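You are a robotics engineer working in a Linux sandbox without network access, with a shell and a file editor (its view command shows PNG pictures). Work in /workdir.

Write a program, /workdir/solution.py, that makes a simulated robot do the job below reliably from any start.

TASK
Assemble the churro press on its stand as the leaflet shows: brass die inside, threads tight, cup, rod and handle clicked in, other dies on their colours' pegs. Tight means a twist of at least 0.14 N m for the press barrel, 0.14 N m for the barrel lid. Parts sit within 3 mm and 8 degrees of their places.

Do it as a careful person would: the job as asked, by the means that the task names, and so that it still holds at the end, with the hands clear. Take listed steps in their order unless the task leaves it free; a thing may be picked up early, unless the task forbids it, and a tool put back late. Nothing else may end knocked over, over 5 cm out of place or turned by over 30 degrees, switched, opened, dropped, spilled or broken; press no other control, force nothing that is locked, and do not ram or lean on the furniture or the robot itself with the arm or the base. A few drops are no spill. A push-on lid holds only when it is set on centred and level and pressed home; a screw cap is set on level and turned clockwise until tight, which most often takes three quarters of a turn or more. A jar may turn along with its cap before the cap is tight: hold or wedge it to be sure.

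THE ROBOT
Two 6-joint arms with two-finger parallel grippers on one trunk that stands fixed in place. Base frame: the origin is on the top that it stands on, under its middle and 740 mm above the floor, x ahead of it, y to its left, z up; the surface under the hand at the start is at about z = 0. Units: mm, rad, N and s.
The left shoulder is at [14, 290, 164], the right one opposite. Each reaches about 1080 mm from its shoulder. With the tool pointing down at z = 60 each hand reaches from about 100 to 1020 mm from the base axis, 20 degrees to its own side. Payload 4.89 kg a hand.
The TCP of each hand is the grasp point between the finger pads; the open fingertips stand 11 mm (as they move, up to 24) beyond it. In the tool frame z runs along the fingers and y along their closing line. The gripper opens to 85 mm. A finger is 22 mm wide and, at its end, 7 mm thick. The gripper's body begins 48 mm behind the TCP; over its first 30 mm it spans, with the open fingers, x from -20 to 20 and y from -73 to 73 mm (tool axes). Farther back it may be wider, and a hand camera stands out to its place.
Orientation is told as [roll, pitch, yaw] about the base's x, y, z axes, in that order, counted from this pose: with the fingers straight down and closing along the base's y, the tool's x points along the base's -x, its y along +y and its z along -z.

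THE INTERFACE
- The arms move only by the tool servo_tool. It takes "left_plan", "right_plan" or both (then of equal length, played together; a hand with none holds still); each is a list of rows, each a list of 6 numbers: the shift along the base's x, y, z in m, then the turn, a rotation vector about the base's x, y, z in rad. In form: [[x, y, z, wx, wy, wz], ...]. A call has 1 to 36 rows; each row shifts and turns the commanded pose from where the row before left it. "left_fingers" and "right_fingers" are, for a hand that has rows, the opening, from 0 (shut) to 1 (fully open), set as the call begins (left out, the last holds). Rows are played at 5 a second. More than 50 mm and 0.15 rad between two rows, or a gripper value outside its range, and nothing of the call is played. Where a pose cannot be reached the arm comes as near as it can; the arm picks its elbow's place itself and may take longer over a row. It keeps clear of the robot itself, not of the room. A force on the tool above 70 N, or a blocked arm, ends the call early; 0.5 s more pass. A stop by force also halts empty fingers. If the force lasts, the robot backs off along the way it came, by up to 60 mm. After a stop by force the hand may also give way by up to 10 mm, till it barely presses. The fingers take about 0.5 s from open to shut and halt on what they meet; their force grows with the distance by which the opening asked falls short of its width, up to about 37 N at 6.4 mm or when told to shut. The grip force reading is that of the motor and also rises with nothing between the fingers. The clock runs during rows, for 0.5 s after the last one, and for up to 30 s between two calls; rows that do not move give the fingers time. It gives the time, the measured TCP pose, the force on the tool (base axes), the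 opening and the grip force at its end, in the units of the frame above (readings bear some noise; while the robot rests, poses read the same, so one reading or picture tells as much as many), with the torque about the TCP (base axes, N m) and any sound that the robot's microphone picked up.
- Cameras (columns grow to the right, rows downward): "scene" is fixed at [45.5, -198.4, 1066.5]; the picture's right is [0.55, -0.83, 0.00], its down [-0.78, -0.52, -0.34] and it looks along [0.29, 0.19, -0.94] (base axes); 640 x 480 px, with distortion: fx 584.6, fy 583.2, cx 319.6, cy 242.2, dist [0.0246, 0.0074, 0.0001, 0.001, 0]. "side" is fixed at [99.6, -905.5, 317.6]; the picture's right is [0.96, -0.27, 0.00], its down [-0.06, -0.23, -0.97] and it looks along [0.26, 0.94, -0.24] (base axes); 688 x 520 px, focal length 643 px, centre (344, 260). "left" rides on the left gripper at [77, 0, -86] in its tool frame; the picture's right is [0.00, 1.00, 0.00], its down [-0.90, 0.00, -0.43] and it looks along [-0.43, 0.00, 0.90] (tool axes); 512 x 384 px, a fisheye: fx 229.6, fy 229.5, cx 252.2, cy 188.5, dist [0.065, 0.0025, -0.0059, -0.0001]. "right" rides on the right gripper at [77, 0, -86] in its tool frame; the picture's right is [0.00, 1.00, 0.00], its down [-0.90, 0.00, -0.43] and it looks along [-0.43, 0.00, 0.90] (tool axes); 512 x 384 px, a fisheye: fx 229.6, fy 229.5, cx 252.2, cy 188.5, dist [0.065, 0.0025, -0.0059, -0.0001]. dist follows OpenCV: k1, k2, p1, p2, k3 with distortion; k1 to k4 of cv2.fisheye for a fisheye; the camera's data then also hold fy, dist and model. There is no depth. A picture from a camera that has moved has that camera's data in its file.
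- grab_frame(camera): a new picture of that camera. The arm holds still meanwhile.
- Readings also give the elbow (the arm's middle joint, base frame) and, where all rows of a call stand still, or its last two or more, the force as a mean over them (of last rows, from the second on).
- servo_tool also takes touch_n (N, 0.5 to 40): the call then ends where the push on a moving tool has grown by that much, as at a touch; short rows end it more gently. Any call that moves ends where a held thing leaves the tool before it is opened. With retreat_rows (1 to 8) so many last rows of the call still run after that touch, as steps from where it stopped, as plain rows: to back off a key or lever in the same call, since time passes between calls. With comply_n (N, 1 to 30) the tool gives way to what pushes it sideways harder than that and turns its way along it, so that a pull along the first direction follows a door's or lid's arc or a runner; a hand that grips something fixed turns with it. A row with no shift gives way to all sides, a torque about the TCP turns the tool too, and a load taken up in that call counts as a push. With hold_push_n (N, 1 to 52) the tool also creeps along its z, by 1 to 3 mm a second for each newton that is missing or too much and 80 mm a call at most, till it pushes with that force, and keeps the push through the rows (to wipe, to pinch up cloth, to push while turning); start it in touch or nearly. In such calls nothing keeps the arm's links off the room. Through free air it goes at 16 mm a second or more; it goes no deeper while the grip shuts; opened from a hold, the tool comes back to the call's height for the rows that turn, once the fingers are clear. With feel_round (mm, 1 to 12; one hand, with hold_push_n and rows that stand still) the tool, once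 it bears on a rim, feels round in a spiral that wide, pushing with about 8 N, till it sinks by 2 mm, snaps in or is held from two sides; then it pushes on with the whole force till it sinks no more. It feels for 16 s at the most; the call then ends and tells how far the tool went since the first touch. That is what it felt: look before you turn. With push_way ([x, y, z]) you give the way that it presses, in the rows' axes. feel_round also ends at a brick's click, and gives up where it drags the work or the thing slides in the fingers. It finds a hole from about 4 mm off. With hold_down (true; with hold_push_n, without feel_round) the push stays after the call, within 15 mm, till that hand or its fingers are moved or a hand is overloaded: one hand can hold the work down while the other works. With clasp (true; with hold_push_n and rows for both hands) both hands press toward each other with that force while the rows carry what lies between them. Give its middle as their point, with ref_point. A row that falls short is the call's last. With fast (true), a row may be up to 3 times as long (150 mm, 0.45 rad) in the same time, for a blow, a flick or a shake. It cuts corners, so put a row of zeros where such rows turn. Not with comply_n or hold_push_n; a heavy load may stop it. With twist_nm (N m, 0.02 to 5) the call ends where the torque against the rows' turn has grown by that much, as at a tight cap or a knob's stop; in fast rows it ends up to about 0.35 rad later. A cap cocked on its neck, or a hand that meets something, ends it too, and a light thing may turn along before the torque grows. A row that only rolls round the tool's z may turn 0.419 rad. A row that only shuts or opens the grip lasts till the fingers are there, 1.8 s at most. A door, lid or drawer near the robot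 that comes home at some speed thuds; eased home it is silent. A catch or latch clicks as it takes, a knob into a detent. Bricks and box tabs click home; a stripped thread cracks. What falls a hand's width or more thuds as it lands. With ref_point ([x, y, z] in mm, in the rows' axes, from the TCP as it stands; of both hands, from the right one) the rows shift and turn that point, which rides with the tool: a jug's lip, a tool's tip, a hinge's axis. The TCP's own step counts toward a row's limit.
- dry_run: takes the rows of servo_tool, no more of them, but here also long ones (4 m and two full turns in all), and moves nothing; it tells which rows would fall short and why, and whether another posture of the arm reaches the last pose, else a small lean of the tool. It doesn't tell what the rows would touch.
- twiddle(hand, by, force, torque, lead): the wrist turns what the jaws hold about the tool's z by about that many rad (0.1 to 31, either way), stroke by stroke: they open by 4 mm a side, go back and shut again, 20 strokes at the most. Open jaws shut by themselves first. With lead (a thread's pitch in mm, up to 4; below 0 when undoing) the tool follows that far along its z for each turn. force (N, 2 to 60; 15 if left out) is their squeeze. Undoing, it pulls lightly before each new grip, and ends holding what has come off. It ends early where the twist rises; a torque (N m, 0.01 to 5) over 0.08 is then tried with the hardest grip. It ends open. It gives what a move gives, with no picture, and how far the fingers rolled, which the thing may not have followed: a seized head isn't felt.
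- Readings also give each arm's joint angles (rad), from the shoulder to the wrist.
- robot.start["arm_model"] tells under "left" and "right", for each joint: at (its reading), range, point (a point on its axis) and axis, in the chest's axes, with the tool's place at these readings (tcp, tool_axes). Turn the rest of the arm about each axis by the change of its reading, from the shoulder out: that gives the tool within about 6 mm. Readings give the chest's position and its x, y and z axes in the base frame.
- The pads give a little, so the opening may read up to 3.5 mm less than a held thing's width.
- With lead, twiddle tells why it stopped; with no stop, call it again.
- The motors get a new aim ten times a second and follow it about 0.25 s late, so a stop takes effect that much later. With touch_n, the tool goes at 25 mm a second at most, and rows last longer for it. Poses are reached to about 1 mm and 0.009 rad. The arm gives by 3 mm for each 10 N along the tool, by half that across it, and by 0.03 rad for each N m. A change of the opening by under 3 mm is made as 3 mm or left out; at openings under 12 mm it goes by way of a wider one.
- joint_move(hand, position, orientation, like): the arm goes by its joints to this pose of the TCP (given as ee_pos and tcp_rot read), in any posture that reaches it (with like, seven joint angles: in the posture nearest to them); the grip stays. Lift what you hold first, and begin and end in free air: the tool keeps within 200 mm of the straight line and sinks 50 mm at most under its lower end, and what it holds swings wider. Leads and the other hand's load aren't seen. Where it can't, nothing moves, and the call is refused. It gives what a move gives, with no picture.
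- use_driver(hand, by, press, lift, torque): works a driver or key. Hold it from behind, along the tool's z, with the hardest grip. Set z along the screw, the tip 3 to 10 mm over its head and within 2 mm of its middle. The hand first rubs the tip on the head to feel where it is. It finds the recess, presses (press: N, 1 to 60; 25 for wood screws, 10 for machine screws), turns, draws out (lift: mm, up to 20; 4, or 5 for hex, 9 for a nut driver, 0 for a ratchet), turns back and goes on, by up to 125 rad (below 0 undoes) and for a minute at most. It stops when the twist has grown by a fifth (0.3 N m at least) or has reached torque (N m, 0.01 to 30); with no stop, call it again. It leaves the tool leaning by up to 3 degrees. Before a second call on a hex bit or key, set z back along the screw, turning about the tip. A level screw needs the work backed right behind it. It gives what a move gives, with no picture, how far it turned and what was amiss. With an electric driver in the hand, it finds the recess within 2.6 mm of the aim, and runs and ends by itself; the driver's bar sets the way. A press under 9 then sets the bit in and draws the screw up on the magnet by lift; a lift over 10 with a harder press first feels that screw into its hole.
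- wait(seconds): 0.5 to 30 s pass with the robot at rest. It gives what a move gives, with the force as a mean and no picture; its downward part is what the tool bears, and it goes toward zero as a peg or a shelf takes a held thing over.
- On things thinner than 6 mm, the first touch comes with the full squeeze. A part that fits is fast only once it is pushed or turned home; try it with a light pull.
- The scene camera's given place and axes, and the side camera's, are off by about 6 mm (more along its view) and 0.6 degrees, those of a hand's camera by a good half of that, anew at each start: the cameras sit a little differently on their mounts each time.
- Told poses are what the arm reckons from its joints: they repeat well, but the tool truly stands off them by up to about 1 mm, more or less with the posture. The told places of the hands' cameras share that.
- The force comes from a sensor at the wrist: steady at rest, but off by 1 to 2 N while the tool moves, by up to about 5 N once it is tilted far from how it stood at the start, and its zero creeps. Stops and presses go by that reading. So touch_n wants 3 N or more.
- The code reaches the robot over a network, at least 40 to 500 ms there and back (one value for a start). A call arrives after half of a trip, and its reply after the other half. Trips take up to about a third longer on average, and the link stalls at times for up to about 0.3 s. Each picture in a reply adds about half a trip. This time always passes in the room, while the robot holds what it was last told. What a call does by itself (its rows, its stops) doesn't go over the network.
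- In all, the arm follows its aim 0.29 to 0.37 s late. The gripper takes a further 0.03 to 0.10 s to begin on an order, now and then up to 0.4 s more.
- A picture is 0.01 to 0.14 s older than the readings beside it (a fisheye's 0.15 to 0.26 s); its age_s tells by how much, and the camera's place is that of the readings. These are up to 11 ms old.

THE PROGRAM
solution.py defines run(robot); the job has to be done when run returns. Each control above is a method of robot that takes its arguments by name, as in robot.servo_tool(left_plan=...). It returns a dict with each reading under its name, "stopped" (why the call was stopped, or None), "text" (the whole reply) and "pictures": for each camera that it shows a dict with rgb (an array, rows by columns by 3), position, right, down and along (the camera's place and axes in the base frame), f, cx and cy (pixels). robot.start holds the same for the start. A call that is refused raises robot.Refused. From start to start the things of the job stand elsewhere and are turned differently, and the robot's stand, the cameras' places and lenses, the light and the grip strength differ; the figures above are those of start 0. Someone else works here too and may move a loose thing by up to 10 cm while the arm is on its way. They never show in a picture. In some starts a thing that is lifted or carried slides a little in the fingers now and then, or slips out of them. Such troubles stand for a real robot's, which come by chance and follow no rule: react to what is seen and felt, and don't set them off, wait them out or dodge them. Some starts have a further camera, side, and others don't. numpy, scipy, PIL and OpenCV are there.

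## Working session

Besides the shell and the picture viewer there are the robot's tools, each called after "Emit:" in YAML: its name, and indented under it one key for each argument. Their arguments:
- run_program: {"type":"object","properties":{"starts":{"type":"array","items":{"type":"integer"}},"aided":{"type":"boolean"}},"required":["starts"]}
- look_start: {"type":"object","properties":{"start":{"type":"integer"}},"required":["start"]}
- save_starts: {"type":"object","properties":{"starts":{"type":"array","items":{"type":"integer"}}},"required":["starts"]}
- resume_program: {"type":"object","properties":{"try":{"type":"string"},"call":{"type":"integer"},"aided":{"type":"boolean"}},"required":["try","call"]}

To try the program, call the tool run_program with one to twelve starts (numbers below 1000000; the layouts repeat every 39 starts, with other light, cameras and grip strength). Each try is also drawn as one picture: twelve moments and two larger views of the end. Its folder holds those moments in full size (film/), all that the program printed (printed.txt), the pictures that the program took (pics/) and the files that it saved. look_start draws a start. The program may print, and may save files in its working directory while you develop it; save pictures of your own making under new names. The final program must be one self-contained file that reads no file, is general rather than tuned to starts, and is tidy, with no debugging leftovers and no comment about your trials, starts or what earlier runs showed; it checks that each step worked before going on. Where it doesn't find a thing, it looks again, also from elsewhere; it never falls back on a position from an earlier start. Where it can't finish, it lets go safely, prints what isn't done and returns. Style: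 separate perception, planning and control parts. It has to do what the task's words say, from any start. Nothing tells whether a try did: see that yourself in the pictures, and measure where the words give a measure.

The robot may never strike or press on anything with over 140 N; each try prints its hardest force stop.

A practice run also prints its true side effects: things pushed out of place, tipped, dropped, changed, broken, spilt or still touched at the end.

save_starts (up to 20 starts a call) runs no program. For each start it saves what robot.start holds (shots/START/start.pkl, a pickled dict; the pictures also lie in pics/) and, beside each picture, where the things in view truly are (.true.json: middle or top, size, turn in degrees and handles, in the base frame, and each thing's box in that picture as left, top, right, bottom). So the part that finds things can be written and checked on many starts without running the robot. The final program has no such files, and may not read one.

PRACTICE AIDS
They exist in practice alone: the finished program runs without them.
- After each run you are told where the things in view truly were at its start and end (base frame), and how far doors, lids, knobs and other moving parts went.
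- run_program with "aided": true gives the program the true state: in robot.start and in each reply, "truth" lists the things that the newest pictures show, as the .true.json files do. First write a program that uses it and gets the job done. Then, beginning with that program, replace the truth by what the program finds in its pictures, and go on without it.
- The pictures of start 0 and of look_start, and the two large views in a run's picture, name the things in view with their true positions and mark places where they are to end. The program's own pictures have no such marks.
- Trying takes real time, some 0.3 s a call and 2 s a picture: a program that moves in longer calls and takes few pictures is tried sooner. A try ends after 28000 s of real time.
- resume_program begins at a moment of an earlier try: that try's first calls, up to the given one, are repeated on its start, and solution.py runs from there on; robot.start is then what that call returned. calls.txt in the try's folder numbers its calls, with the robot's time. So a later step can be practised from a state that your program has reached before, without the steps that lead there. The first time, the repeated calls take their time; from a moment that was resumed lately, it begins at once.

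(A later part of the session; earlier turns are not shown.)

```bash
cd /workdir; ls; wc -l src/*.py; cat tools/xb.sh; cat src/a_geometry.py src/b_things.py
```

```text
__pycache__
old
pics
runs
shots
solution.py
src
start0
tools
view
  252 src/a_geometry.py
  104 src/b_things.py
  182 src/c_camera.py
  363 src/d_detect.py
  378 src/e_planning.py
  213 src/f_control.py
  168 src/g_look.py
  319 src/h_job.py
 1979 total
#!/bin/bash
# builds a traced program: all of src, the dev helpers, then the arguments as lines
cd /workdir; cat src/*.py tools/x_dev.py tools/x_run.py > solution.py; for l in "$@"; do echo "$l" >> solution.py; done; python3 -m py_compile solution.py
"""Assembles the churro press on its stand, in the order of the leaflet.

The file has five parts: geometry (poses and shapes), perception (cameras,
detection, model fitting), planning (kinematics, clearance, grasps), control
(arm motions and contact skills) and the job itself.  Lengths are in mm.
"""
import copy
import itertools
from functools import cached_property, partial

import cv2
import numpy as np
from scipy import ndimage
from scipy.spatial.distance import cdist
from scipy.spatial.transform import Rotation, Slerp

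# ============================================================================
# Geometry
# ============================================================================

X, Y, Z = np.eye(3)
TOOL_DOWN = np.diag([-1.0, 1.0, -1.0])


def turn(vector):
    return cv2.Rodrigues(np.asarray(vector, float))[0]


def turn_vector(matrix):
    return Rotation.from_matrix(matrix).as_rotvec()


def pose(position=(0, 0, 0), rotation=np.eye(3)):
    """A 4 x 4 frame, or a stack of them."""
    matrix = np.zeros(np.broadcast_shapes(np.shape(position)[:-1], np.shape(rotation)[:-2]) + (4, 4))
    matrix[..., :3, :3], matrix[..., :3, 3], matrix[..., 3, 3] = rotation, position, 1
    return matrix


def spin(angle):
    return pose(rotation=turn(Z * angle))


def shifted(frame, shift):
    return pose(frame[..., :3, 3] + shift, frame[..., :3, :3])


def invert(frame):
    return pose(-frame[:3, :3].T @ frame[:3, 3], frame[:3, :3].T)


def apply(frame, points):
    moved = np.asarray(points) @ np.swapaxes(frame[..., :3, :3], -1, -2)
    return moved + (frame[:3, 3] if frame.ndim == 2 else frame[..., None, :3, 3])


def norm(vector):
    return float(np.linalg.norm(vector))


def unit(vectors):
    return vectors / (np.linalg.norm(vectors, axis=-1, keepdims=True) + 1e-12)


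def wrap(angle, period=2 * np.pi):
    return (angle + period / 2) % period - period / 2


def heading(angle):
    return np.array([np.cos(angle), np.sin(angle), 0.0])


def bearing(vector):
    return float(np.arctan2(vector[1], vector[0]))


def angle_between(a, b):
    return float(np.arctan2(norm(np.cross(a, b)), np.dot(a, b)))


def swing(a, b):
    """The shortest rotation that takes direction a to direction b."""
    axis = np.cross(a, b)
    if norm(axis) < 1e-9:
        axis = np.cross(a, X if abs(a[0]) < 0.9 else Y)
    return turn(unit(axis) * angle_between(a, b))


def difference(a, b):
    """The distance and the angle between two frames."""
    return norm(a[:3, 3] - b[:3, 3]), norm(turn_vector(a[:3, :3] @ b[:3, :3].T))


def tool_rotation(yaw, pitch=0.0):
    """Fingers down; a positive pitch raises the hand camera."""
    return turn(Z * yaw) @ turn(Y * pitch) @ TOOL_DOWN


class Prism:
    """An upright rounded rectangle, hollow if it has a wall thickness; its upper rim is set back by bevel."""

    def __init__(self, half, corner, bottom, top, wall=None, centre=(0, 0), colour=None, bevel=0.0):
        self.half, self.corner, self.bevel = np.array(half, float), corner, bevel
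        self.bottom, self.top, self.wall = bottom, top, wall
        self.centre, self.colour = np.array(centre, float), colour
        self.low = np.append(self.centre - self.half, bottom)
        self.high = np.append(self.centre + self.half, top)

    def moved(self, shift):
        return Prism(self.half, self.corner, self.bottom + shift[2], self.top + shift[2], self.wall,
                     self.centre + shift[:2], self.colour, self.bevel)

    def distance(self, points):
        q = np.abs(points[..., :2] - self.centre) - self.half + self.corner
        side = (np.hypot(np.maximum(q[..., 0], 0), np.maximum(q[..., 1], 0))
                + np.minimum(np.maximum(q[..., 0], q[..., 1]), 0) - self.corner)
        if self.wall:
            side = np.maximum(side, -side - self.wall)
        face = np.maximum(self.bottom - points[..., 2], points[..., 2] - self.top)
        sharp = np.hypot(np.maximum(side, 0), np.maximum(face, 0)) + np.minimum(np.maximum(side, face), 0)
        return np.maximum(sharp, (side + points[..., 2] - self.top + 2 * self.bevel) / np.sqrt(2)) if self.bevel else sharp

    def contour(self, inset, spacing):
        """Evenly spaced points of the outline, with their outward normals."""
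        radius = max(self.corner - inset, 0.2)
        core = self.half - inset - radius
        points, normals = [], []
        for quarter, sign in enumerate(((1, 1), (-1, 1), (-1, -1), (1, -1))):
            start = quarter * np.pi / 2
            out = heading(start)[:2]
            length = 2 * core[1 - quarter % 2]
            count = int(round(length / spacing))
            back = (np.arange(count) + 0.5) / max(count, 1) * length
            points.append(core * sign + radius * out + back[:, None] * [out[1], -out[0]])
            normals.append(np.tile(out, (count, 1)))
            count = int(round(radius * np.pi / 2 / spacing))
            angles = start + (np.arange(count) + 0.5) / max(count, 1) * np.pi / 2
            arc = np.column_stack([np.cos(angles), np.sin(angles)])
            points.append(core * sign + radius * arc)
            normals.append(arc)
        return np.vstack(points) + self.centre, np.vstack(normals)

    def edges(self, eye, spacing):
        """Points and tangents of the rims and of the silhouette seen from eye."""
        points, tangents = [], []
        spacing = min(spacing, self.half.min() / 2.5)
        rims = [(0, self.bottom), (self.bevel, self.top - self.bevel)]
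        for inset, height in rims + ([(self.wall, self.bottom), (self.wall, self.top)] if self.wall else []):
            flat, normals = self.contour(inset, spacing)
            points.append(np.column_stack([flat, np.full(len(flat), height)]))
            tangents.append(np.column_stack([-normals[:, 1], normals[:, 0], 0 * flat[:, 0]]))
        count = max(int((self.top - self.bottom) / spacing), 1)
        heights = self.bottom + (np.arange(count) + 0.5) / count * (self.top - self.bottom)
        for flat in self.grazing_points(eye[:2]):
            points.append(np.column_stack([np.tile(flat, (count, 1)), heights]))
            tangents.append(np.tile(Z, (count, 1)))
        return np.vstack(points), np.vstack(tangents)

    def grazing_points(self, eye):
        if self.distance(np.append(eye, self.top)) < 3 or np.all(np.abs(eye - self.centre) < self.half):
            return []
        found = []
        for sign in itertools.product((-1, 1), repeat=2):
            hub = self.centre + (self.half - self.corner) * sign
            spread = np.arccos(min(self.corner / norm(eye - hub), 1))
            found += [hub + self.corner * heading(bearing(eye - hub) + s * spread)[:2] for s in (-1, 1)]
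        sides = [wrap(bearing(p - eye) - bearing(self.centre - eye)) for p in found]
        return [found[int(np.argmin(sides))], found[int(np.argmax(sides))]]

    def blocks(self, points, eye, margin):
        """Which of the points does this prism, grown by margin, hide from eye?"""
        way = eye - points
        way = np.where(np.abs(way) < 1e-9, 1e-9, way)
        near, far = (self.low - margin - points) / way, (self.high + margin - points) / way
        enter = np.maximum(np.minimum(near, far).max(axis=1), 0)
        leave = np.minimum(np.maximum(near, far).min(axis=1), 1)
        hit = np.flatnonzero(enter < leave)
        steps = enter[hit, None] + (leave - enter)[hit, None] * np.linspace(0.01, 0.99, 24)
        samples = points[hit, None] + steps[..., None] * way[hit, None]
        hidden = np.zeros(len(points), bool)
        hidden[hit] = (self.distance(samples) < margin).any(axis=1)
        return hidden


def tube(outer, inner, bottom, top, centre=(0, 0), colour=None):
    return Prism((outer, outer), outer, bottom, top, outer - inner if inner else None, centre, colour)


def box(x_range, y_range, z_range, corner=1.0):
    low, high = np.transpose([sorted(x_range), sorted(y_range)])
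    return Prism((high - low) / 2, corner, min(z_range), max(z_range), centre=(high + low) / 2)


class Shape:
    """A union of prisms; z = 0 is the foot of the thing and z is its axis."""

    def __init__(self, *prisms):
        self.prisms = prisms
        self.low = np.min([p.low for p in prisms], axis=0)
        self.high = np.max([p.high for p in prisms], axis=0)
        self.height, self.middle = self.high[2], (self.low + self.high) / 2

    def distance(self, points):
        return np.min([p.distance(points) for p in self.prisms], axis=0)

    def blocks(self, points, eye, margin):
        return np.any([p.blocks(points, eye, margin) for p in self.prisms], axis=0)

    def edges(self, eye, spacing):
        """Points and tangents of the edges seen from eye, without the seams where prisms meet flush."""
        parts = [p.edges(eye, spacing) for p in self.prisms]
        points, tangents = (np.vstack(column) for column in zip(*parts))
        across = np.cross(tangents, Z)
        filled = sum(self.distance(points + 0.1 * (a * across + b * Z)) < -0.01 for a in (-1, 1) for b in (-1, 1))
        seen = (filled % 2 == 1) | (tangents[:, 2] != 0)
        seen[seen] = ~self.blocks(points[seen], eye, -0.15)
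        return points[seen], tangents[seen]

    def skin(self, spacing):
        """Points on the outer walls."""
        rings = [(p.contour(0, min(spacing, p.half.min()))[0], z) for p in self.prisms
                 for z in np.linspace(p.bottom, p.top, int((p.top - p.bottom) / spacing) + 2)]
        return np.vstack([np.column_stack([flat, np.full(len(flat), z)]) for flat, z in rings])

    def core(self, spacing):
        """Points inside the walls that have the thing's own colour."""
        rings = [(p.contour(min(p.wall or np.inf, p.half.min()) / 2, min(spacing, p.half.min() / 2))[0], z)
                 for p in self.prisms if p.colour is None
                 for z in np.linspace(p.bottom, p.top, int((p.top - p.bottom) / spacing) + 3)[1:-1]]
        return np.vstack([np.column_stack([flat, np.full(len(flat), z)]) for flat, z in rings])


class Outline:
    """Straight edges, each given by its two ends."""

    def __init__(self, lines):
        self.starts, self.ways = np.array(lines)[:, 0], np.diff(lines, axis=1)[:, 0]

    def edges(self, eye, spacing):
        shares = np.linspace(0.2, 0.8, 8)
        return np.vstack([self.starts + share * self.ways for share in shares]), np.tile(unit(self.ways), (len(shares), 1))


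class Spheres:
    """A rough body made of balls."""

    def __init__(self, centres, radii):
        self.centres, self.radii = centres, radii
        self.low, self.high = (centres - radii[:, None]).min(axis=0), (centres + radii[:, None]).max(axis=0)

    def distance(self, points):
        return (cdist(points, self.centres) - self.radii).min(axis=1)


# ============================================================================
# The things
# ============================================================================

SLAB_TOP, BOARD_TOP = 18.0, 8.0
PEGS = {"red": (-72, 35), "blue": (72, 35), "green": (-72, -35), "black": (72, -35)}
STAND = Shape(Prism((102.5, 67.5), 12, 0, SLAB_TOP), Prism((24.5, 24.5), 0.3, SLAB_TOP, 28, 3),
              *[tube(5, 0, SLAB_TOP, 36.5, centre, name) for name, centre in PEGS.items()])
BOARD = Shape(Prism((117.5, 145), 12, 0, BOARD_TOP))
HOLDER, HOLDER_PLACE = Shape(tube(11, 7, 0, 11)), (75, 95, BOARD_TOP)
LEAFLET = Shape(box((0, 193), (-210, 210), (0, 3)), box((60, 170), (-150, 150), (0, 90)))
LEAFLET_FACE = Shape(box((0, 313), (-210, 210), (-3, 0)))
LEAFLET_SLOPE = pose(rotation=turn(-Y * 1.01))
MAST = Shape(box((-150, 75), (-50, 50), (0, 220), 30), box((-150, 30), (-90, 40), (220, 700), 30))


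class Part:
    """One piece of the kit.

    bands:  (width, bottom, top) of the walls by which it may be gripped
    seat:   the place of its foot in the stand's frame when it is mounted
    rest:   the height of its foot when it is set on, before any push or turn
    entry:  the height of its foot at which it first meets the press
    caught: if its foot stops higher than this, it has not found its way in
    order:  how often it looks the same in a full turn, 0 if it is round
    """

    def __init__(self, name, colour, shape, bands, seat, entry, caught, rest=None, order=0, joint="loose", reversible=False):
        self.name, self.colour, self.shape, self.bands = name, colour, shape, bands
        self.seat, self.entry, self.rest = np.array(seat, float), entry, seat[2] if rest is None else rest
        self.caught, self.order, self.joint, self.reversible = caught, order, joint, reversible
        self.skin, self.core = shape.skin(9), shape.core(12)
        self.oblong = shape.high[0] > shape.high[1]


def die(colour, seat, **fit):
    return Part(f"{colour} die", colour, Shape(tube(20.1, 6.3, 0, 14)), [(40.3, 0, 14)], seat, reversible=True, **fit)


CUP = Part("nozzle cup", "steel", Shape(Prism((20, 20), 4, 0, 12), tube(29, 12, 12, 22), tube(25, 21.7, 22, 30),
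                                        tube(21.7, 12, 22, 24)),
           [(58, 12, 22)], (0, 0, 19), entry=28, caught=24, rest=20, order=4, joint="snap")
BRASS_DIE = die("brass", (0, 0, 43), entry=49, caught=46.8, rest=44)
BARREL = Part("press barrel", "red", Shape(tube(28.7, 25.5, 0, 14, colour="steel"), tube(25.2, 22, 14, 98),
                                           tube(25.05, 21.85, 98, 110, colour="steel")),
              [(50.4, 16, 110)], (0, 0, 39), entry=57, caught=47.5, rest=45, joint="thread")
PISTON = Part("piston", "white", Shape(tube(20.75, 0, 0, 13.5), tube(9.3, 4.85, 13.5, 26)),
              [(19, 14, 26), (42, 0, 14)], (0, 0, 57), entry=149, caught=141, rest=134, joint="slide")
ROD = Part("piston rod", "steel", Shape(tube(4.2, 0, 0, 12), tube(8.3, 0, 12, 15), tube(6, 0, 15, 125),
                                        tube(4.2, 0, 125, 135)),
           [(12, 17, 125)], (0, 0, 71), entry=149, caught=78, rest=72, joint="snap")
LID = Part("barrel lid", "steel", Shape(tube(29.5, 6.75, 11, 17), tube(29.5, 26, 0, 11)),
           [(59, 0, 17)], (0, 0, 139), entry=206, caught=147.5, rest=145, joint="thread")
RING = Part("buffer ring", "black", Shape(tube(12.8, 6.6, 0, 16)),
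            [(25.6, 0, 16)], (0, 0, 156), entry=206, caught=185, reversible=True)
HANDLE = Part("cross handle", "brown", Shape(Prism((54.9, 12.2), 9, 0, 22, bevel=0.9)),
              [(24, 0, 22)], (0, 0, 196), entry=206, caught=201.5, rest=197, order=2, joint="snap")
SPARE_DIES = [die(colour, (*PEGS[colour], SLAB_TOP), entry=38, caught=29) for colour in ("black", "blue", "green", "red")]
PARTS = [CUP, BRASS_DIE, BARREL, PISTON, ROD, LID, RING, HANDLE, *SPARE_DIES]

FULL_OPENING = 85.0
CAMERA_PLACE = np.array([77.0, 0.0, -86.0])


def tip_reach(opening):
    """How far the fingertips stand beyond the TCP."""
    return np.sqrt(57.5 ** 2 - (opening / 2 - 5.5) ** 2) - 33.0


def finger_strips():
    """The light side faces of the open fingers, in the tool frame."""
    corners = np.array([(11.2, 44, 7.3), (11.2, 49.25, 7.3), (11.2, 49.25, -26.7), (11.2, 44, -26.7)])
    return Outline([(corners[k - 1] * side, corners[k] * side) for k in range(4) for side in ((1, 1, 1), (1, -1, 1))])


def gripper_bodies(tool, opening):
    """Pads, finger links and palm as (shape, pose) pairs."""
    tip, gap = tip_reach(opening), opening / 2
    bodies = [(Shape(box((-37, 37), (-42, 42), (-142, -62), 25)), tool)]
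    for side in (-1, 1):
        pad = box((-11, 11), (side * gap, side * (gap + 7)), (tip - 37, tip))
        joint = box((-19, 19), (side * (gap + 1), side * (gap + 32)), (tip - 57, tip - 37))
        bodies.append((Shape(pad, joint), tool))
        root, end = np.array([0, side * 13.2, -77.5]), np.array([0, side * (gap + 7.5), tip - 44.5])
        links = Shape(box((-19.5, 19.5), (-6, 6), (0, 57.5)), box((-14, 14), (0, side * 36), (0, 57.5)))
        bodies.append((links, tool @ pose(root, swing(Z, end - root))))
    return bodies


def hand_spheres(opening):
    """Centres and radii, in the tool frame, of balls that outline the hand and its camera."""
    tip, gap = tip_reach(opening), opening / 2
    finger = [(x, y, tip - back, 0) for x in (-11, -4, 4, 11) for y in (gap, gap + 7) for back in (0, 6, 14, 25)]
    finger += [(x, gap + 9, tip - 33, 8) for x in (-5, 5)]
    finger += [(x, gap + y, tip - 47, 13) for x in (-9, 9) for y in (14, 23)]
    finger += [(x, 13 + (gap - 5) * t, -77 + (tip + 33) * t, 9) for x in (-12, 0, 12) for t in (0.35, 0.7)]
    finger += [(0, 50 + (gap - 28) * t, -92 + (tip + 35) * t, 17) for t in (0, 0.4, 0.8)]
    finger += [(x, 18, z, 26) for x in (-14, 14) for z in (-88, -120)]
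    finger += [(x, y, z, 20) for x, y in ((-37, 10), (-27, 30), (30, 25)) for z in (-97, -122)]
    middle = [(0, 0, -87, 25), (82, 0, -98, 38), (50, 0, -120, 24), (0, 0, -155, 48), (0, 0, -200, 50), (0, 0, -248, 60)]
    balls = np.vstack([finger, np.multiply(finger, (1, -1, 1, 1)), middle])
    return balls[:, :3], balls[:, 3]
```

```bash
cd /workdir; cat src/c_camera.py; 
```

```text
# ============================================================================
# Perception
# ============================================================================

# Ranges of log(red / green), log(blue / green) and log brightness, where grey is
# (0, 0) and the wooden table top is WOOD.
WOOD = np.array([0.28, -0.35, 0.0])
COLOURS = {
    "wood": ((0.18, 0.45), (-0.5, -0.22), (-0.9, 0.4)),
    "board": ((-0.17, -0.06), (0.04, 0.16), (-0.8, 0.25)),
    "white": ((-0.06, 0.08), (-0.12, 0.05), (0.3, 2.0)),
    "steel": ((-0.04, 0.10), (-0.12, 0.04), (-0.5, 0.6)),
    "black": ((-0.15, 0.15), (-0.2, 0.2), (-4.0, -0.65)),
    "brown": ((0.22, 0.6), (-0.5, -0.12), (-1.8, -0.3)),
    "glossy brown": ((0.27, 0.5), (-0.25, -0.1), (-0.5, 0.15)),
    "brass": ((0.1, 0.5), (-2.0, -0.62), (-1.4, 0.5)),
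    "blue": ((-1.6, -0.28), (0.3, 1.6), (-1.5, 0.5)),
    "green": ((-2.0, -0.35), (-1.0, -0.1), (-1.5, 0.5)),
    "red": ((0.58, 2.5), (-0.45, 0.15), (-1.5, 0.5)),
}


def likeness(tones, colour):
    """From 1 for tones within the colour's ranges down to 0 for those well outside."""
    shades = [np.transpose(ranges) for name, ranges in COLOURS.items() if name.endswith(colour)]
    outside = [np.maximum(np.maximum(low - tones, tones - high), 0) / (0.05, 0.05, 0.12) for low, high in shades]
    return np.exp(-np.square(outside).sum(axis=-1).min(axis=0))


def told_pose(picture):
    axes = np.column_stack([picture[k] for k in ("right", "down", "along")])
    return pose(picture["position"], Rotation.from_matrix(axes).as_matrix())


class View:
    """One picture of a hand camera, with its lens and its pose in the base frame."""

    def __init__(self, picture, mount, tool, opening):
        self.tool, self.pose, self.hand = tool, tool @ mount, gripper_bodies(tool, opening)
        self.focal = np.array([picture["f"], picture.get("fy", picture["f"])])
        self.centre = np.array([picture["cx"], picture["cy"]])
        self.dist = np.array(picture["dist"], float)
        self.rgb = np.asarray(picture["rgb"], np.float32)
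        self.size = np.array(self.rgb.shape[1::-1])

    @property
    def eye(self):
        return self.pose[:3, 3]

    def of_hand(self):
        """The same view in the tool frame, with nothing hidden."""
        view = copy.copy(self)
        view.tool, view.hand = pose(), []
        return view

    @cached_property
    def tones(self):
        """The picture in the terms of COLOURS, freed of the camera's cast and exposure."""
        red, green, blue = np.log(cv2.GaussianBlur(self.rgb, (0, 0), 0.7) + 4).transpose(2, 0, 1)
        tones = np.dstack([red - green, blue - green, (red + green + blue) / 3])
        wooden = (np.abs(tones[..., :2] - (0.33, -0.5)) < (0.21, 0.3)).all(axis=-1) & (green > 4)
        table = np.median(tones[wooden], axis=0) if wooden.mean() > 0.005 else (0.3, -0.37, 4.85)
        return (tones - table + WOOD).astype(np.float32)

    @cached_property
    def steps(self):
        """The colour gradient's structure tensor at each pixel: xx - yy, 2 xy and xx + yy."""
        smooth = cv2.GaussianBlur(self.rgb, (0, 0), 0.6)
        dx, dy = (cv2.Sobel(smooth, cv2.CV_32F, *order, scale=1 / 8) for order in ((1, 0), (0, 1)))
        tensor = np.dstack([(dx * dx - dy * dy).sum(axis=2), (2 * dx * dy).sum(axis=2), (dx * dx + dy * dy).sum(axis=2)])
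        return cv2.GaussianBlur(tensor / (tensor[..., 2:] + 60), (0, 0), 0.7)

    def project(self, points, camera=None):
        camera = self.pose if camera is None else camera
        local = (np.asarray(points, float) - camera[:3, 3]) @ camera[:3, :3]
        radius = np.hypot(local[..., 0], local[..., 1]) + 1e-9
        angle = np.minimum(np.arctan2(radius, local[..., 2]), 1.6)
        bent = angle * np.polyval([*self.dist[3::-1], 1], angle * angle)
        return self.centre + self.focal * local[..., :2] * (bent / radius)[..., None]

    def in_picture(self, pixels, border=4):
        inside = np.all((pixels > border) & (pixels < self.size - 1 - border), axis=-1)
        return inside & (np.linalg.norm(pixels - self.centre, axis=-1) < 0.49 * self.size[0] - border)

    def sees(self, points, obstacles=(), margin=1.5):
        seen = self.in_picture(self.project(points))
        for shape, frame in itertools.chain(self.hand, obstacles):
            back = invert(frame)
            seen[seen] = ~shape.blocks(apply(back, points[seen]), apply(back, self.eye), margin)
        return seen

    def sample(self, pixels, image=None):
        image = self.rgb if image is None else image
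        flat = np.asarray(pixels, np.float32).reshape(-1, 2)
        padded = np.resize(flat, (len(flat) // 1024 + 1, 1024, 2))
        values = cv2.remap(image, padded, None, cv2.INTER_LINEAR, borderMode=cv2.BORDER_REPLICATE)
        return values.reshape(-1, *image.shape[2:])[:len(flat)].reshape(pixels.shape[:-1] + image.shape[2:])


def visible_edges(view, shape, frame, obstacles=(), spacing=3.0):
    """The model's edge points that this view shows, with pixels and pixel normals."""
    eye = apply(invert(frame), view.eye)
    points, tangents = shape.edges(eye, spacing * norm(eye) / view.focal[0])
    seen = view.sees(apply(frame, points), obstacles)
    points, tangents = points[seen], tangents[seen]
    pixels = view.project(apply(frame, points))
    along = unit(view.project(apply(frame, points + 0.2 * tangents)) - pixels)
    return points, pixels, along[:, ::-1] * [1, -1]


def find_edges(view, pixels, normals, reach):
    """For each pixel the nearest strong colour step along its normal: offset and strength."""
    offsets = np.arange(-reach - 2, reach + 2.01, 0.5)
    line = pixels[:, None] + offsets[:, None] * normals[:, None]
    along = normals[:, None, ::-1] * [1, -1]
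    profile = sum(view.sample(line + step * along) for step in (-1.0, 0.0, 1.0)) / 3
    slope = 2 * np.linalg.norm(ndimage.gaussian_filter1d(profile, 1.2, axis=1, order=1, mode="nearest"), axis=2)
    peak = np.zeros(slope.shape, bool)
    peak[:, 3:-3] = (slope[:, 3:-3] >= slope[:, 2:-4]) & (slope[:, 3:-3] > slope[:, 4:-2])
    merit = peak * np.sqrt(slope) * np.exp(-0.5 * (offsets / (0.8 * reach)) ** 2)
    best = np.clip(merit.argmax(axis=1), 1, len(offsets) - 2)
    rows = np.arange(len(best))
    before, top, after = (slope[rows, best + step] for step in (-1, 0, 1))
    fine = np.clip(0.5 * (before - after) / np.minimum(before - 2 * top + after, -1e-6), -1, 1)
    return offsets[best] + 0.5 * fine, top * peak[rows, best]


class Fit:
    """Moves a shape, and if asked the camera, till its edges meet those in the views.

    place(x) gives the shape's pose and mount(x) the camera's pose on the tool for
    the unknowns x, which start at zero and have the standard deviations spread.
    With a focus, the edges near that point of the shape count most.
    """

    def __init__(self, views, shape, place, spread, reaches, obstacles=(), mount=None, focus=None):
        self.views, self.shape, self.place, self.mount, self.focus = views, shape, place, mount, focus
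        spread = np.array(spread, float)
        self.x = np.zeros(len(spread))
        self.support = 0.0
        for reach in reaches:
            matches = self.match(reach, obstacles)
            if sum(len(m[1]) for m in matches) < 12:
                break
            self.solve(matches, spread, max(0.35, 0.3 * reach))
        self.pose = place(self.x)

    def camera(self, view, x):
        return view.tool @ self.mount(x) if self.mount else view.pose

    def match(self, reach, obstacles):
        matches = []
        for view in self.views:
            view.pose = self.camera(view, self.x)
            points, pixels, normals = visible_edges(view, self.shape, self.place(self.x), obstacles)
            if len(points):
                offset, strength = find_edges(view, pixels, normals, reach)
                weight = np.clip((strength - 3) / 15, 0, 1)
                if self.focus is not None:
                    weight /= (1 + np.square(points - self.focus).sum(axis=1) / 30 ** 2) ** 2
                matches.append((view, points, pixels + offset[:, None] * normals, normals, weight))
        return matches

    def misses(self, matches, x):
        frame = self.place(x)
        return np.concatenate([((view.project(apply(frame, points), self.camera(view, x)) - goal) * normals).sum(axis=1)
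                               for view, points, goal, normals, _ in matches])

    def solve(self, matches, spread, scale):
        trust = np.concatenate([m[4] for m in matches])
        miss = self.misses(matches, self.x)
        slopes = np.column_stack([(self.misses(matches, self.x + 1e-3 * step) - miss) / 1e-3
                                  for step in np.diag(spread)])
        change = np.zeros(len(spread))
        for _ in range(8):
            weight = trust / (1 + ((miss + slopes @ change) / scale) ** 2) ** 1.5
            normal = slopes.T @ (weight[:, None] * slopes) + np.eye(len(spread))
            change = -np.linalg.solve(normal, slopes.T @ (weight * miss) + self.x / spread)
        self.x = self.x + change * spread
        self.support = float(np.mean((np.abs(miss + slopes @ change) < 0.8) * np.minimum(2 * trust, 1)))
```

```bash
cd /workdir; cat src/d_detect.py; 
```

```text
class Scene:
    """Where the things are, as last seen."""

    def __init__(self):
        self.stand, self.boards, self.fixtures, self.clutter = None, [], [(MAST, pose())], []
        self.loose, self.mounted, self.beyond = {}, {}, None
        self.tumbled, self.ratings, self.hints = set(), {}, {}
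        self.doubted = {part: [] for part in PARTS}

    def press(self):
        """The stand with what is mounted on it, as one shape in the stand's frame."""
        return Shape(*STAND.prisms, *(p.moved(foot) for part, foot in self.mounted.items() for p in part.shape.prisms))

    def solids(self, without=None):
        """The known bodies that stand up from the table and the boards."""
        bodies = [(part.shape, frame) for part, frame in self.loose.items() if part is not without]
        if self.stand is not None and without is not STAND:
            bodies.append((STAND, self.stand))
            bodies += [(part.shape, self.stand @ pose(foot)) for part, foot in self.mounted.items() if part is not without]
        return bodies + self.fixtures

    def obstacles(self, without=None):
        return self.solids(without) + self.clutter + [(BOARD, frame) for frame in self.boards]

    def plates(self):
        """The flat things that a part may lie on."""
        return [(BOARD.prisms[0], frame) for frame in self.boards] + [(STAND.prisms[0], self.stand)]

    def ground(self, points):
        """The height of the table, board or slab under each point."""
        under = np.asarray(points) * (1, 1, 0) + 4 * Z
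        return np.max([(plate.distance(apply(invert(frame), under)) < 0) * plate.top for plate, frame in self.plates()], axis=0)


class Chart:
    """A patch of the table at one height, as the views show it from above."""

    CELL = 4.0

    def __init__(self, views, height, centre=(350, 0), half=(430, 700), obstacles=()):
        self.origin = np.subtract(centre[:2], half)
        cells = np.moveaxis(np.indices((2 * np.array(half) / self.CELL).astype(int)), 0, -1)
        self.points = np.dstack([self.origin + self.CELL * cells, np.full(cells.shape[:2], height)])
        self.weights, self.tones = [], []
        for view in views:
            pixels = view.project(self.points)
            seen = view.sees(self.points.reshape(-1, 3), obstacles, margin=3).reshape(cells.shape[:2])
            self.weights.append(seen * unit(view.eye - self.points)[..., 2] ** 4)
            self.tones.append(view.sample(pixels, view.tones))

    def mean(self, layers):
        return (np.multiply(self.weights, layers).sum(axis=0) / (np.sum(self.weights, axis=0) + 0.02)).astype(np.float32)

    def colour(self, *names):
        return self.mean([np.max([likeness(tones, name) for name in names], axis=0) for tones in self.tones])

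    def covered(self, bodies, margin=3):
        """The cells at which one of the bodies stands."""
        return gaps(self.points[:, :, None] * (1, 1, 0) + [2 * Z, 14 * Z], 0.0, bodies)[..., 1:].min(axis=-1) < margin

    def rectangles(self, evidence, size, yaws, count, rim=12.0):
        """The places (score, x, y, yaw) where a rectangle holds more evidence than its rim, best first."""
        reach = int((norm(size) / 2 + rim) / self.CELL) + 1
        offsets = self.CELL * np.moveaxis(np.mgrid[-reach:reach + 1, -reach:reach + 1], 0, -1)
        scores = []
        for yaw in yaws:
            beyond = (np.abs(offsets @ turn(Z * yaw)[:2, :2]) - np.array(size) / 2).max(axis=-1)
            inside = np.clip(0.5 - beyond / self.CELL, 0, 1)
            around = np.clip(0.5 - (beyond - rim) / self.CELL, 0, 1) - inside
            kernel = inside / inside.sum() - around / around.sum()
            scores.append(cv2.filter2D(evidence, -1, kernel, borderType=cv2.BORDER_CONSTANT))
        best, which = np.max(scores, axis=0), np.argmax(scores, axis=0)
        peaks = np.argwhere((best == ndimage.maximum_filter(best, int(min(size) / self.CELL) | 5)) & (best > 0.02))
        found = [(best[i, j], *self.points[i, j, :2], yaws[which[i, j]]) for i, j in peaks]
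        return sorted(found, reverse=True)[:count]


class Area:
    """Cells of a chart, as a body of one height."""

    def __init__(self, chart, cells, height):
        self.origin, self.height = chart.origin, height
        self.field = ndimage.distance_transform_edt(~cells) * Chart.CELL if cells.any() else np.full(cells.shape, 1e3)
        self.low, self.high = chart.points[0, 0] * (1, 1, 0), np.append(chart.points[-1, -1, :2], height)

    def distance(self, points):
        cells = np.moveaxis((points[..., :2] - self.origin) / Chart.CELL, -1, 0)
        side = ndimage.map_coordinates(self.field, cells, order=1, mode="nearest")
        return np.hypot(side, np.maximum(points[..., 2] - self.height, 0))


def edge_evidence(views, shape, frame, obstacles=(), offsets=np.zeros((1, 3)), spacing=4.0):
    """For each offset of the shape and each point of its edges, how clearly the views show an edge there."""
    evidence = [np.zeros((len(offsets), 0))]
    for view in views:
        points, _, normals = visible_edges(view, shape, frame, obstacles, spacing)
        if len(points):
            steps = view.sample(view.project(apply(frame, points) + offsets[:, None]), view.steps)
            evidence.append(steps[..., 0] * (normals[:, 0] ** 2 - normals[:, 1] ** 2) + steps[..., 1] * 2 * normals.prod(axis=1))
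    return np.maximum(np.hstack(evidence), -0.2)


def edge_agreement(views, shape, frame, obstacles=(), offsets=np.zeros((1, 3))):
    """For each offset of the shape, the share of its edges that the views bear out."""
    evidence = edge_evidence(views, shape, frame, obstacles, offsets)
    return evidence.sum(axis=1) / (evidence.shape[1] + 10)


def colour_agreement(views, points, colour, obstacles=()):
    shares = [likeness(view.sample(view.project(points), view.tones), colour)[view.sees(points, obstacles)] for view in views]
    return np.concatenate(shares).sum() / (sum(map(len, shares)) + 1)


def stray_edges(views, part, frame, obstacles=()):
    """The share of a part's plain faces on which the views show edges."""
    strengths = [np.zeros(5)]
    for view in views:
        core, edges = apply(frame, part.core), visible_edges(view, part.shape, frame, spacing=1.5)[1]
        pixels = view.project(core[view.sees(core, obstacles)])
        if len(pixels) and len(edges):
            strengths.append(view.sample(pixels, view.steps)[cdist(pixels, edges).min(axis=1) > 2.5, 2])
    return np.concatenate(strengths).mean()


def grid(reach, step):
    """Level offsets within a square."""
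    line = np.arange(-reach, reach + 0.01, step)
    return np.array([(x, y, 0) for x in line for y in line])


def nearest_views(views, point, count):
    showing = [view for view in views if view.sees(np.array([point]))[0]]
    return sorted(showing, key=lambda view: norm(view.eye - point))[:count]


def nearby(bodies, point, reach=220):
    return [(shape, frame) for shape, frame in bodies if shape.distance(apply(invert(frame), point)) < reach]


def level_fit(views, shape, frame, reaches, obstacles=(), spread=(4, 4, 0.05)):
    return Fit(views, shape, lambda x: shifted(frame, (x[0], x[1], 0)) @ spin(x[2]), spread, reaches, obstacles)


def find_stand(views, scene, **patch):
    """The stand's pose, by its white slab and its coloured pegs, or None."""
    chart, press, best = Chart(views, SLAB_TOP, **patch), scene.press(), (0.25, None)
    for _, x, y, yaw in chart.rectangles(chart.colour("white"), (205, 135), np.arange(0, np.pi, 0.06), 3):
        near = nearest_views(views, (x, y, SLAB_TOP), 4)
        fit = level_fit(near, press, pose((x, y, 0), turn(Z * yaw)), (8, 5, 3, 2))
        for frame in (fit.pose, fit.pose @ spin(np.pi)) if near else ():
            pegs = [colour_agreement(near, apply(frame, grid(3, 3) + (*centre, 30)), name) for name, centre in PEGS.items()]
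            best = max(best, (fit.support * (0.5 + np.mean(pegs)), frame), key=lambda pair: pair[0])
    return best[1]


def calibrate(views, told, stand):
    """A camera's true pose on its tool and the stand's pose, from its views of the stand and of the open fingers."""
    def by_stand(first, frame, play, reaches):
        def mount(x):
            return pose(pivot + x[4:7], turn(x[7:])) @ pose(-pivot) @ first

        fit = Fit(views, STAND, lambda x: shifted(frame @ spin(x[3]), x[:3]), [5, 5, 2, 0.05, *[play] * 3, *[0.01] * 3],
                  reaches, mount=mount)
        return mount(fit.x), fit.pose

    strips = finger_strips()
    pivot = strips.starts.mean(axis=0)
    rough, stand = by_stand(told, stand, 4, (10, 7, 5, 3, 2))
    fit = Fit([view.of_hand() for view in views], strips, lambda x: pose(), (2, 2, 2), (5, 3, 2, 1.5, 1.5),
              mount=lambda x: shifted(rough, x))
    return by_stand(shifted(rough, fit.x), stand, 0.01, (3, 2, 1.5, 1.5)) if fit.support > 0.4 else (rough, stand)


def find_leaflet(views, chart):
    """The bodies of the leaflet, which stands behind the work with its lower edge towards the robot."""
    best = (0.1, None)
    offsets = np.array([(x, y, 0) for x in range(-12, 13, 3) for y in range(-90, 91, 3)], float)
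    paper = chart.colour("white", "steel") * (chart.points[..., 0] > 400) * (np.abs(chart.points[..., 1]) < 400)
    for _, x, y, yaw in chart.rectangles(paper, (32, 420), np.arange(-0.3, 0.31, 0.02), 6):
        frame = pose((x, y, 0), turn(Z * yaw)) @ pose(-16 * X)
        agreement = edge_agreement(views, LEAFLET_FACE, frame @ LEAFLET_SLOPE, offsets=offsets)
        best = max(best, (agreement.max(), shifted(frame, offsets[agreement.argmax()])), key=lambda pair: pair[0])
    return [] if best[1] is None else [(LEAFLET, best[1]), (LEAFLET_FACE, best[1] @ LEAFLET_SLOPE)]


def find_table(chart):
    """The cells of the chart that lie on the table top."""
    wooden = ndimage.binary_opening(chart.colour("wood") > 0.5, np.ones((5, 5)))
    labels = ndimage.label(wooden)[0]
    cells = np.argwhere(labels == np.bincount(labels[wooden], minlength=1).argmax())
    corners = cv2.boxPoints(cv2.minAreaRect(cells[:, ::-1].astype(np.float32)))
    return cv2.fillConvexPoly(np.zeros(wooden.shape, np.uint8), np.rint(corners).astype(np.int32), 1) > 0


def find_boards(views, chart):
    boards = []
    for score, x, y, yaw in chart.rectangles(chart.colour("board") - chart.colour("wood"), (235, 290), np.arange(0, np.pi, 0.04), 2):
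        fit = level_fit(nearest_views(views, (x, y, 0), 4), BOARD, pose((x, y, 0), turn(Z * yaw)), (8, 5, 3, 2))
        if score > 0.5 and fit.support > 0.3:
            boards.append(fit.pose)
    return boards


def find_clutter(chart, scene, table):
    """What is big, and neither table, board, stand nor leaflet."""
    unknown = (chart.colour("wood", "board") < 0.4) & (chart.points[..., 0] > 250)
    for shape, frame in [(BOARD, frame) for frame in scene.boards] + scene.solids():
        unknown &= shape.distance(apply(invert(frame), chart.points)) > 8
    filled = ndimage.binary_fill_holes(ndimage.binary_closing(ndimage.binary_opening(unknown & table), iterations=2))
    return Area(chart, ndimage.binary_dilation(ndimage.binary_opening(filled, np.ones((21, 21))), iterations=3), 115)


def find_furnishings(views, scene):
    """Enters the table, the leaflet, the boards and the clutter in the scene."""
    chart = Chart(views, 0)
    table = find_table(chart)
    scene.beyond = Area(chart, ~table, 20)
    scene.fixtures = [(MAST, pose()), *find_leaflet(views, chart)]
    scene.boards = find_boards(views, chart)
    scene.clutter = [(find_clutter(chart, scene, table), pose())]


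def resting_ways(part, tumbled):
    """The rotations in which a part is laid out, and those in which it may land if it has tumbled."""
    upright, inverted = np.eye(3), turn(X * np.pi)
    lying = [turn(X * np.pi / 2)] if part.oblong else [turn(Y * np.pi / 2), turn(-Y * np.pi / 2)]
    if part is ROD:
        return lying if tumbled else []
    if not tumbled:
        return [upright, *lying] if part is BARREL else [upright]
    return [upright, lying[0]] if part.reversible else [upright, *lying, inverted]


def laid_down(scene, part, middle, rotation):
    """Poses in which a part may rest there: flat, or tipped over the edge of a plate."""
    def dropped(turned):
        frame = pose(middle, turned) @ pose(-part.shape.middle)
        skin = apply(frame, part.skin)
        return shifted(frame, -Z * (skin[:, 2] - scene.ground(skin)).min()), np.ptp(scene.ground(skin)) > 0

    flat, on_edge = dropped(rotation)
    if not on_edge:
        return [flat]
    around = unit(np.array([heading(angle) for angle in np.arange(0, 6.28, 0.2)]))
    uphill = unit(sum(scene.ground(middle + radius * around) @ around for radius in (8, 16, 24, 40)))
    tipped = [dropped(turn(np.cross(uphill, Z) * angle) @ rotation)[0] for angle in np.arange(0.05, 0.7, 0.05)]
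    lowest = min(tipped, key=lambda frame: apply(frame, part.shape.middle)[2])
    return [flat, lowest, shifted(flat, -Z * apply(flat, part.skin)[:, 2].min())]


def rating(views, part, frame, obstacles):
    """How well the views bear out a part's edges and colour at this pose, from 0 to 1."""
    colour = colour_agreement(views, apply(frame, part.core), part.colour, obstacles)
    plain = 1 - stray_edges(views, part, frame, obstacles)
    return edge_agreement(views, part.shape, frame, obstacles)[0] * min(1.0, 0.2 + 1.3 * colour) * min(1.0, 0.3 + plain)


def free_fit(views, part, frame, obstacles, reaches=(4, 3, 2, 1.5)):
    centred = frame @ pose(part.shape.middle)
    spread = (3, 3, 3, 0.1, 0.1, 0.1 if part.oblong else 1e-4)
    return Fit(views, part.shape, lambda x: centred @ pose(x[:3], turn(x[3:])) @ pose(-part.shape.middle),
               spread, reaches, obstacles).pose


def refine(views, scene, part, frame, obstacles):
    """Fitted poses in which a part can really rest, each with a weight: standing flat, or else lying or tipped."""
    free = free_fit(views, part, frame, obstacles)
    skin, middle = apply(free, part.skin), apply(free, part.shape.middle)
    standing = abs(free[2, 2]) > 0.8
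    if standing:
        level = pose(middle, swing(free[:3, 2], Z * np.sign(free[2, 2])) @ free[:3, :3]) @ pose(-part.shape.middle)
        level = shifted(level, Z * (scene.ground(middle) - apply(level, part.skin)[:, 2].min()))
        yield 1.0, level_fit(views, part.shape, level, (3, 2, 1.5), obstacles, (2, 2, 0.03 if part.oblong else 1e-4)).pose
    floating = abs((skin[:, 2] - scene.ground(skin)).min()) > 4
    if part in scene.tumbled or not floating and (not standing or part is ROD or np.ptp(scene.ground(skin)) > 0):
        yield 0.85 if standing or floating else 1.0, free


def guesses(chart, scene, part):
    """Rough poses of a part, where the chart shows a patch of its colour and size."""
    tumbled = part in scene.tumbled
    taken = [body for body in scene.solids(without=part) if not (tumbled and body[0] is STAND)]
    evidence = chart.colour(part.colour) * (1 - chart.colour("board"))
    evidence[chart.covered([*taken, (scene.beyond, pose())])] = 0
    evidence[chart.covered(scene.clutter, 14)] *= 0.5 if tumbled else 0
    for way in resting_ways(part, tumbled):
        size = np.maximum(np.ptp(part.skin @ way.T, axis=0)[:2], 16)
        yaws = [0.0] if abs(way[2, 2]) > 0.5 and not part.oblong else np.arange(0, np.pi, np.pi / 24)
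        for _, x, y, yaw in chart.rectangles(evidence, size, yaws, 5):
            yield from laid_down(scene, part, np.array([x, y, 20.0]), turn(Z * yaw) @ way)
    if part in scene.hints:
        yield scene.hints[part]
    if part is ROD:
        yield from (board @ half @ pose(HOLDER_PLACE) for board in scene.boards for half in turns(2))


def sightings(views, chart, scene, part):
    """Fitted poses of a loose part, as (rating, pose)."""
    rough, offsets = [], grid(8, 2)
    for frame in guesses(chart, scene, part):
        middle = apply(frame, part.shape.middle)
        near, obstacles = nearest_views(views, middle, 3), nearby(scene.solids(without=part), middle)
        if near:
            frame = shifted(frame, offsets[np.argmax(edge_agreement(near, part.shape, frame, obstacles, offsets))])
            rough.append((rating(near, part, frame, obstacles), frame, near, obstacles))
    rough.sort(key=lambda guess: -guess[0])
    found = []
    for first, frame, near, obstacles in rough[:6]:
        if first > 0.5 * rough[0][0]:
            for weight, fitted in refine(near, scene, part, frame, obstacles):
                doubted = any(norm(fitted[:3, 3] - place) < 30 for place in scene.doubted[part])
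                found.append((weight * (0.6 if doubted else 1) * rating(near, part, fitted, obstacles), fitted))
    return found


def find_parts(views, scene, parts, **patch):
    """Enters in the scene those of the parts that the views show, the clearest first."""
    chart = Chart(views, 16, obstacles=scene.fixtures, **patch)
    scene.hints = {part: scene.loose.pop(part) for part in parts if part in scene.loose}
    for least in (0.45, 0.22):
        found = [(*sighting, part) for part in parts if part not in scene.loose
                 for sighting in sightings(views, chart, scene, part)]
        for score, frame, part in sorted(found, key=lambda sighting: -sighting[0]):
            if score > least and part not in scene.loose and gaps(apply(frame, part.core), 0.0, scene.solids())[1:].min() > -1.5:
                scene.loose[part] = frame
                scene.ratings[part] = score


def find_foot(view, frame):
    """The held cup's pose with the turn of its square foot, of which a corner peeps out under the flange."""
    foot, flange = Shape(CUP.shape.prisms[0]), [(Shape(tube(28, 0, 12.5, 22)), frame)]
    angles = np.radians(np.arange(0, 90, 1.5))
    evidence = [(edge_evidence([view], foot, frame @ spin(angle), flange, spacing=1.0) - 0.15).sum() for angle in angles]
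    return frame @ spin(angles[np.argmax(ndimage.gaussian_filter1d(evidence, 1, mode="wrap"))])


def find_held(view, part, expected):
    """The pose of a held part: as expected, unless the view shows that it slid or turned between the pads."""
    def moved(frame, x):
        return view.tool @ pose((x[0], 0, x[1]), turn(Y * x[2])) @ invert(view.tool) @ frame

    def fitted(frame):
        return Fit([view], part.shape, lambda x: moved(frame, x), (1.5, 1.5, 0.06), (3, 2, 1.5)).pose

    def merit(frame):
        support = Fit([view], part.shape, lambda x: frame, (1,), (1.5,)).support
        plain = min(1.0, 1.2 - stray_edges([view], part, frame))
        shift, angle = difference(expected, frame)
        return (support + edge_agreement([view], part.shape, frame)[0]) / 2 * plain - 0.003 * shift - 0.3 * angle

    offsets = grid(15, 1.5)[:, [0, 2, 1]] @ view.tool[:3, :3].T
    rough = []
    for tilt in np.arange(-0.6, 0.61, 0.04 if part.shape.height > 50 or part.oblong else 0.1):
        frame = moved(expected, (0, 0, tilt))
        agreement = edge_agreement([view], part.shape, frame, offsets=offsets)
        agreement -= 0.004 * np.linalg.norm(offsets, axis=1) + 0.3 * abs(tilt)
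        rough.append((agreement.max(), shifted(frame, offsets[agreement.argmax()])))
    rough.sort(key=lambda guess: -guess[0])
    frame = max(map(fitted, [expected, *(guess[1] for guess in rough[:4])]), key=merit)
    apart = np.linalg.norm(apply(frame, part.skin) - apply(expected, part.skin), axis=1).mean()
    return frame if apart > 3 and merit(frame) > merit(expected) + 0.06 else expected
```

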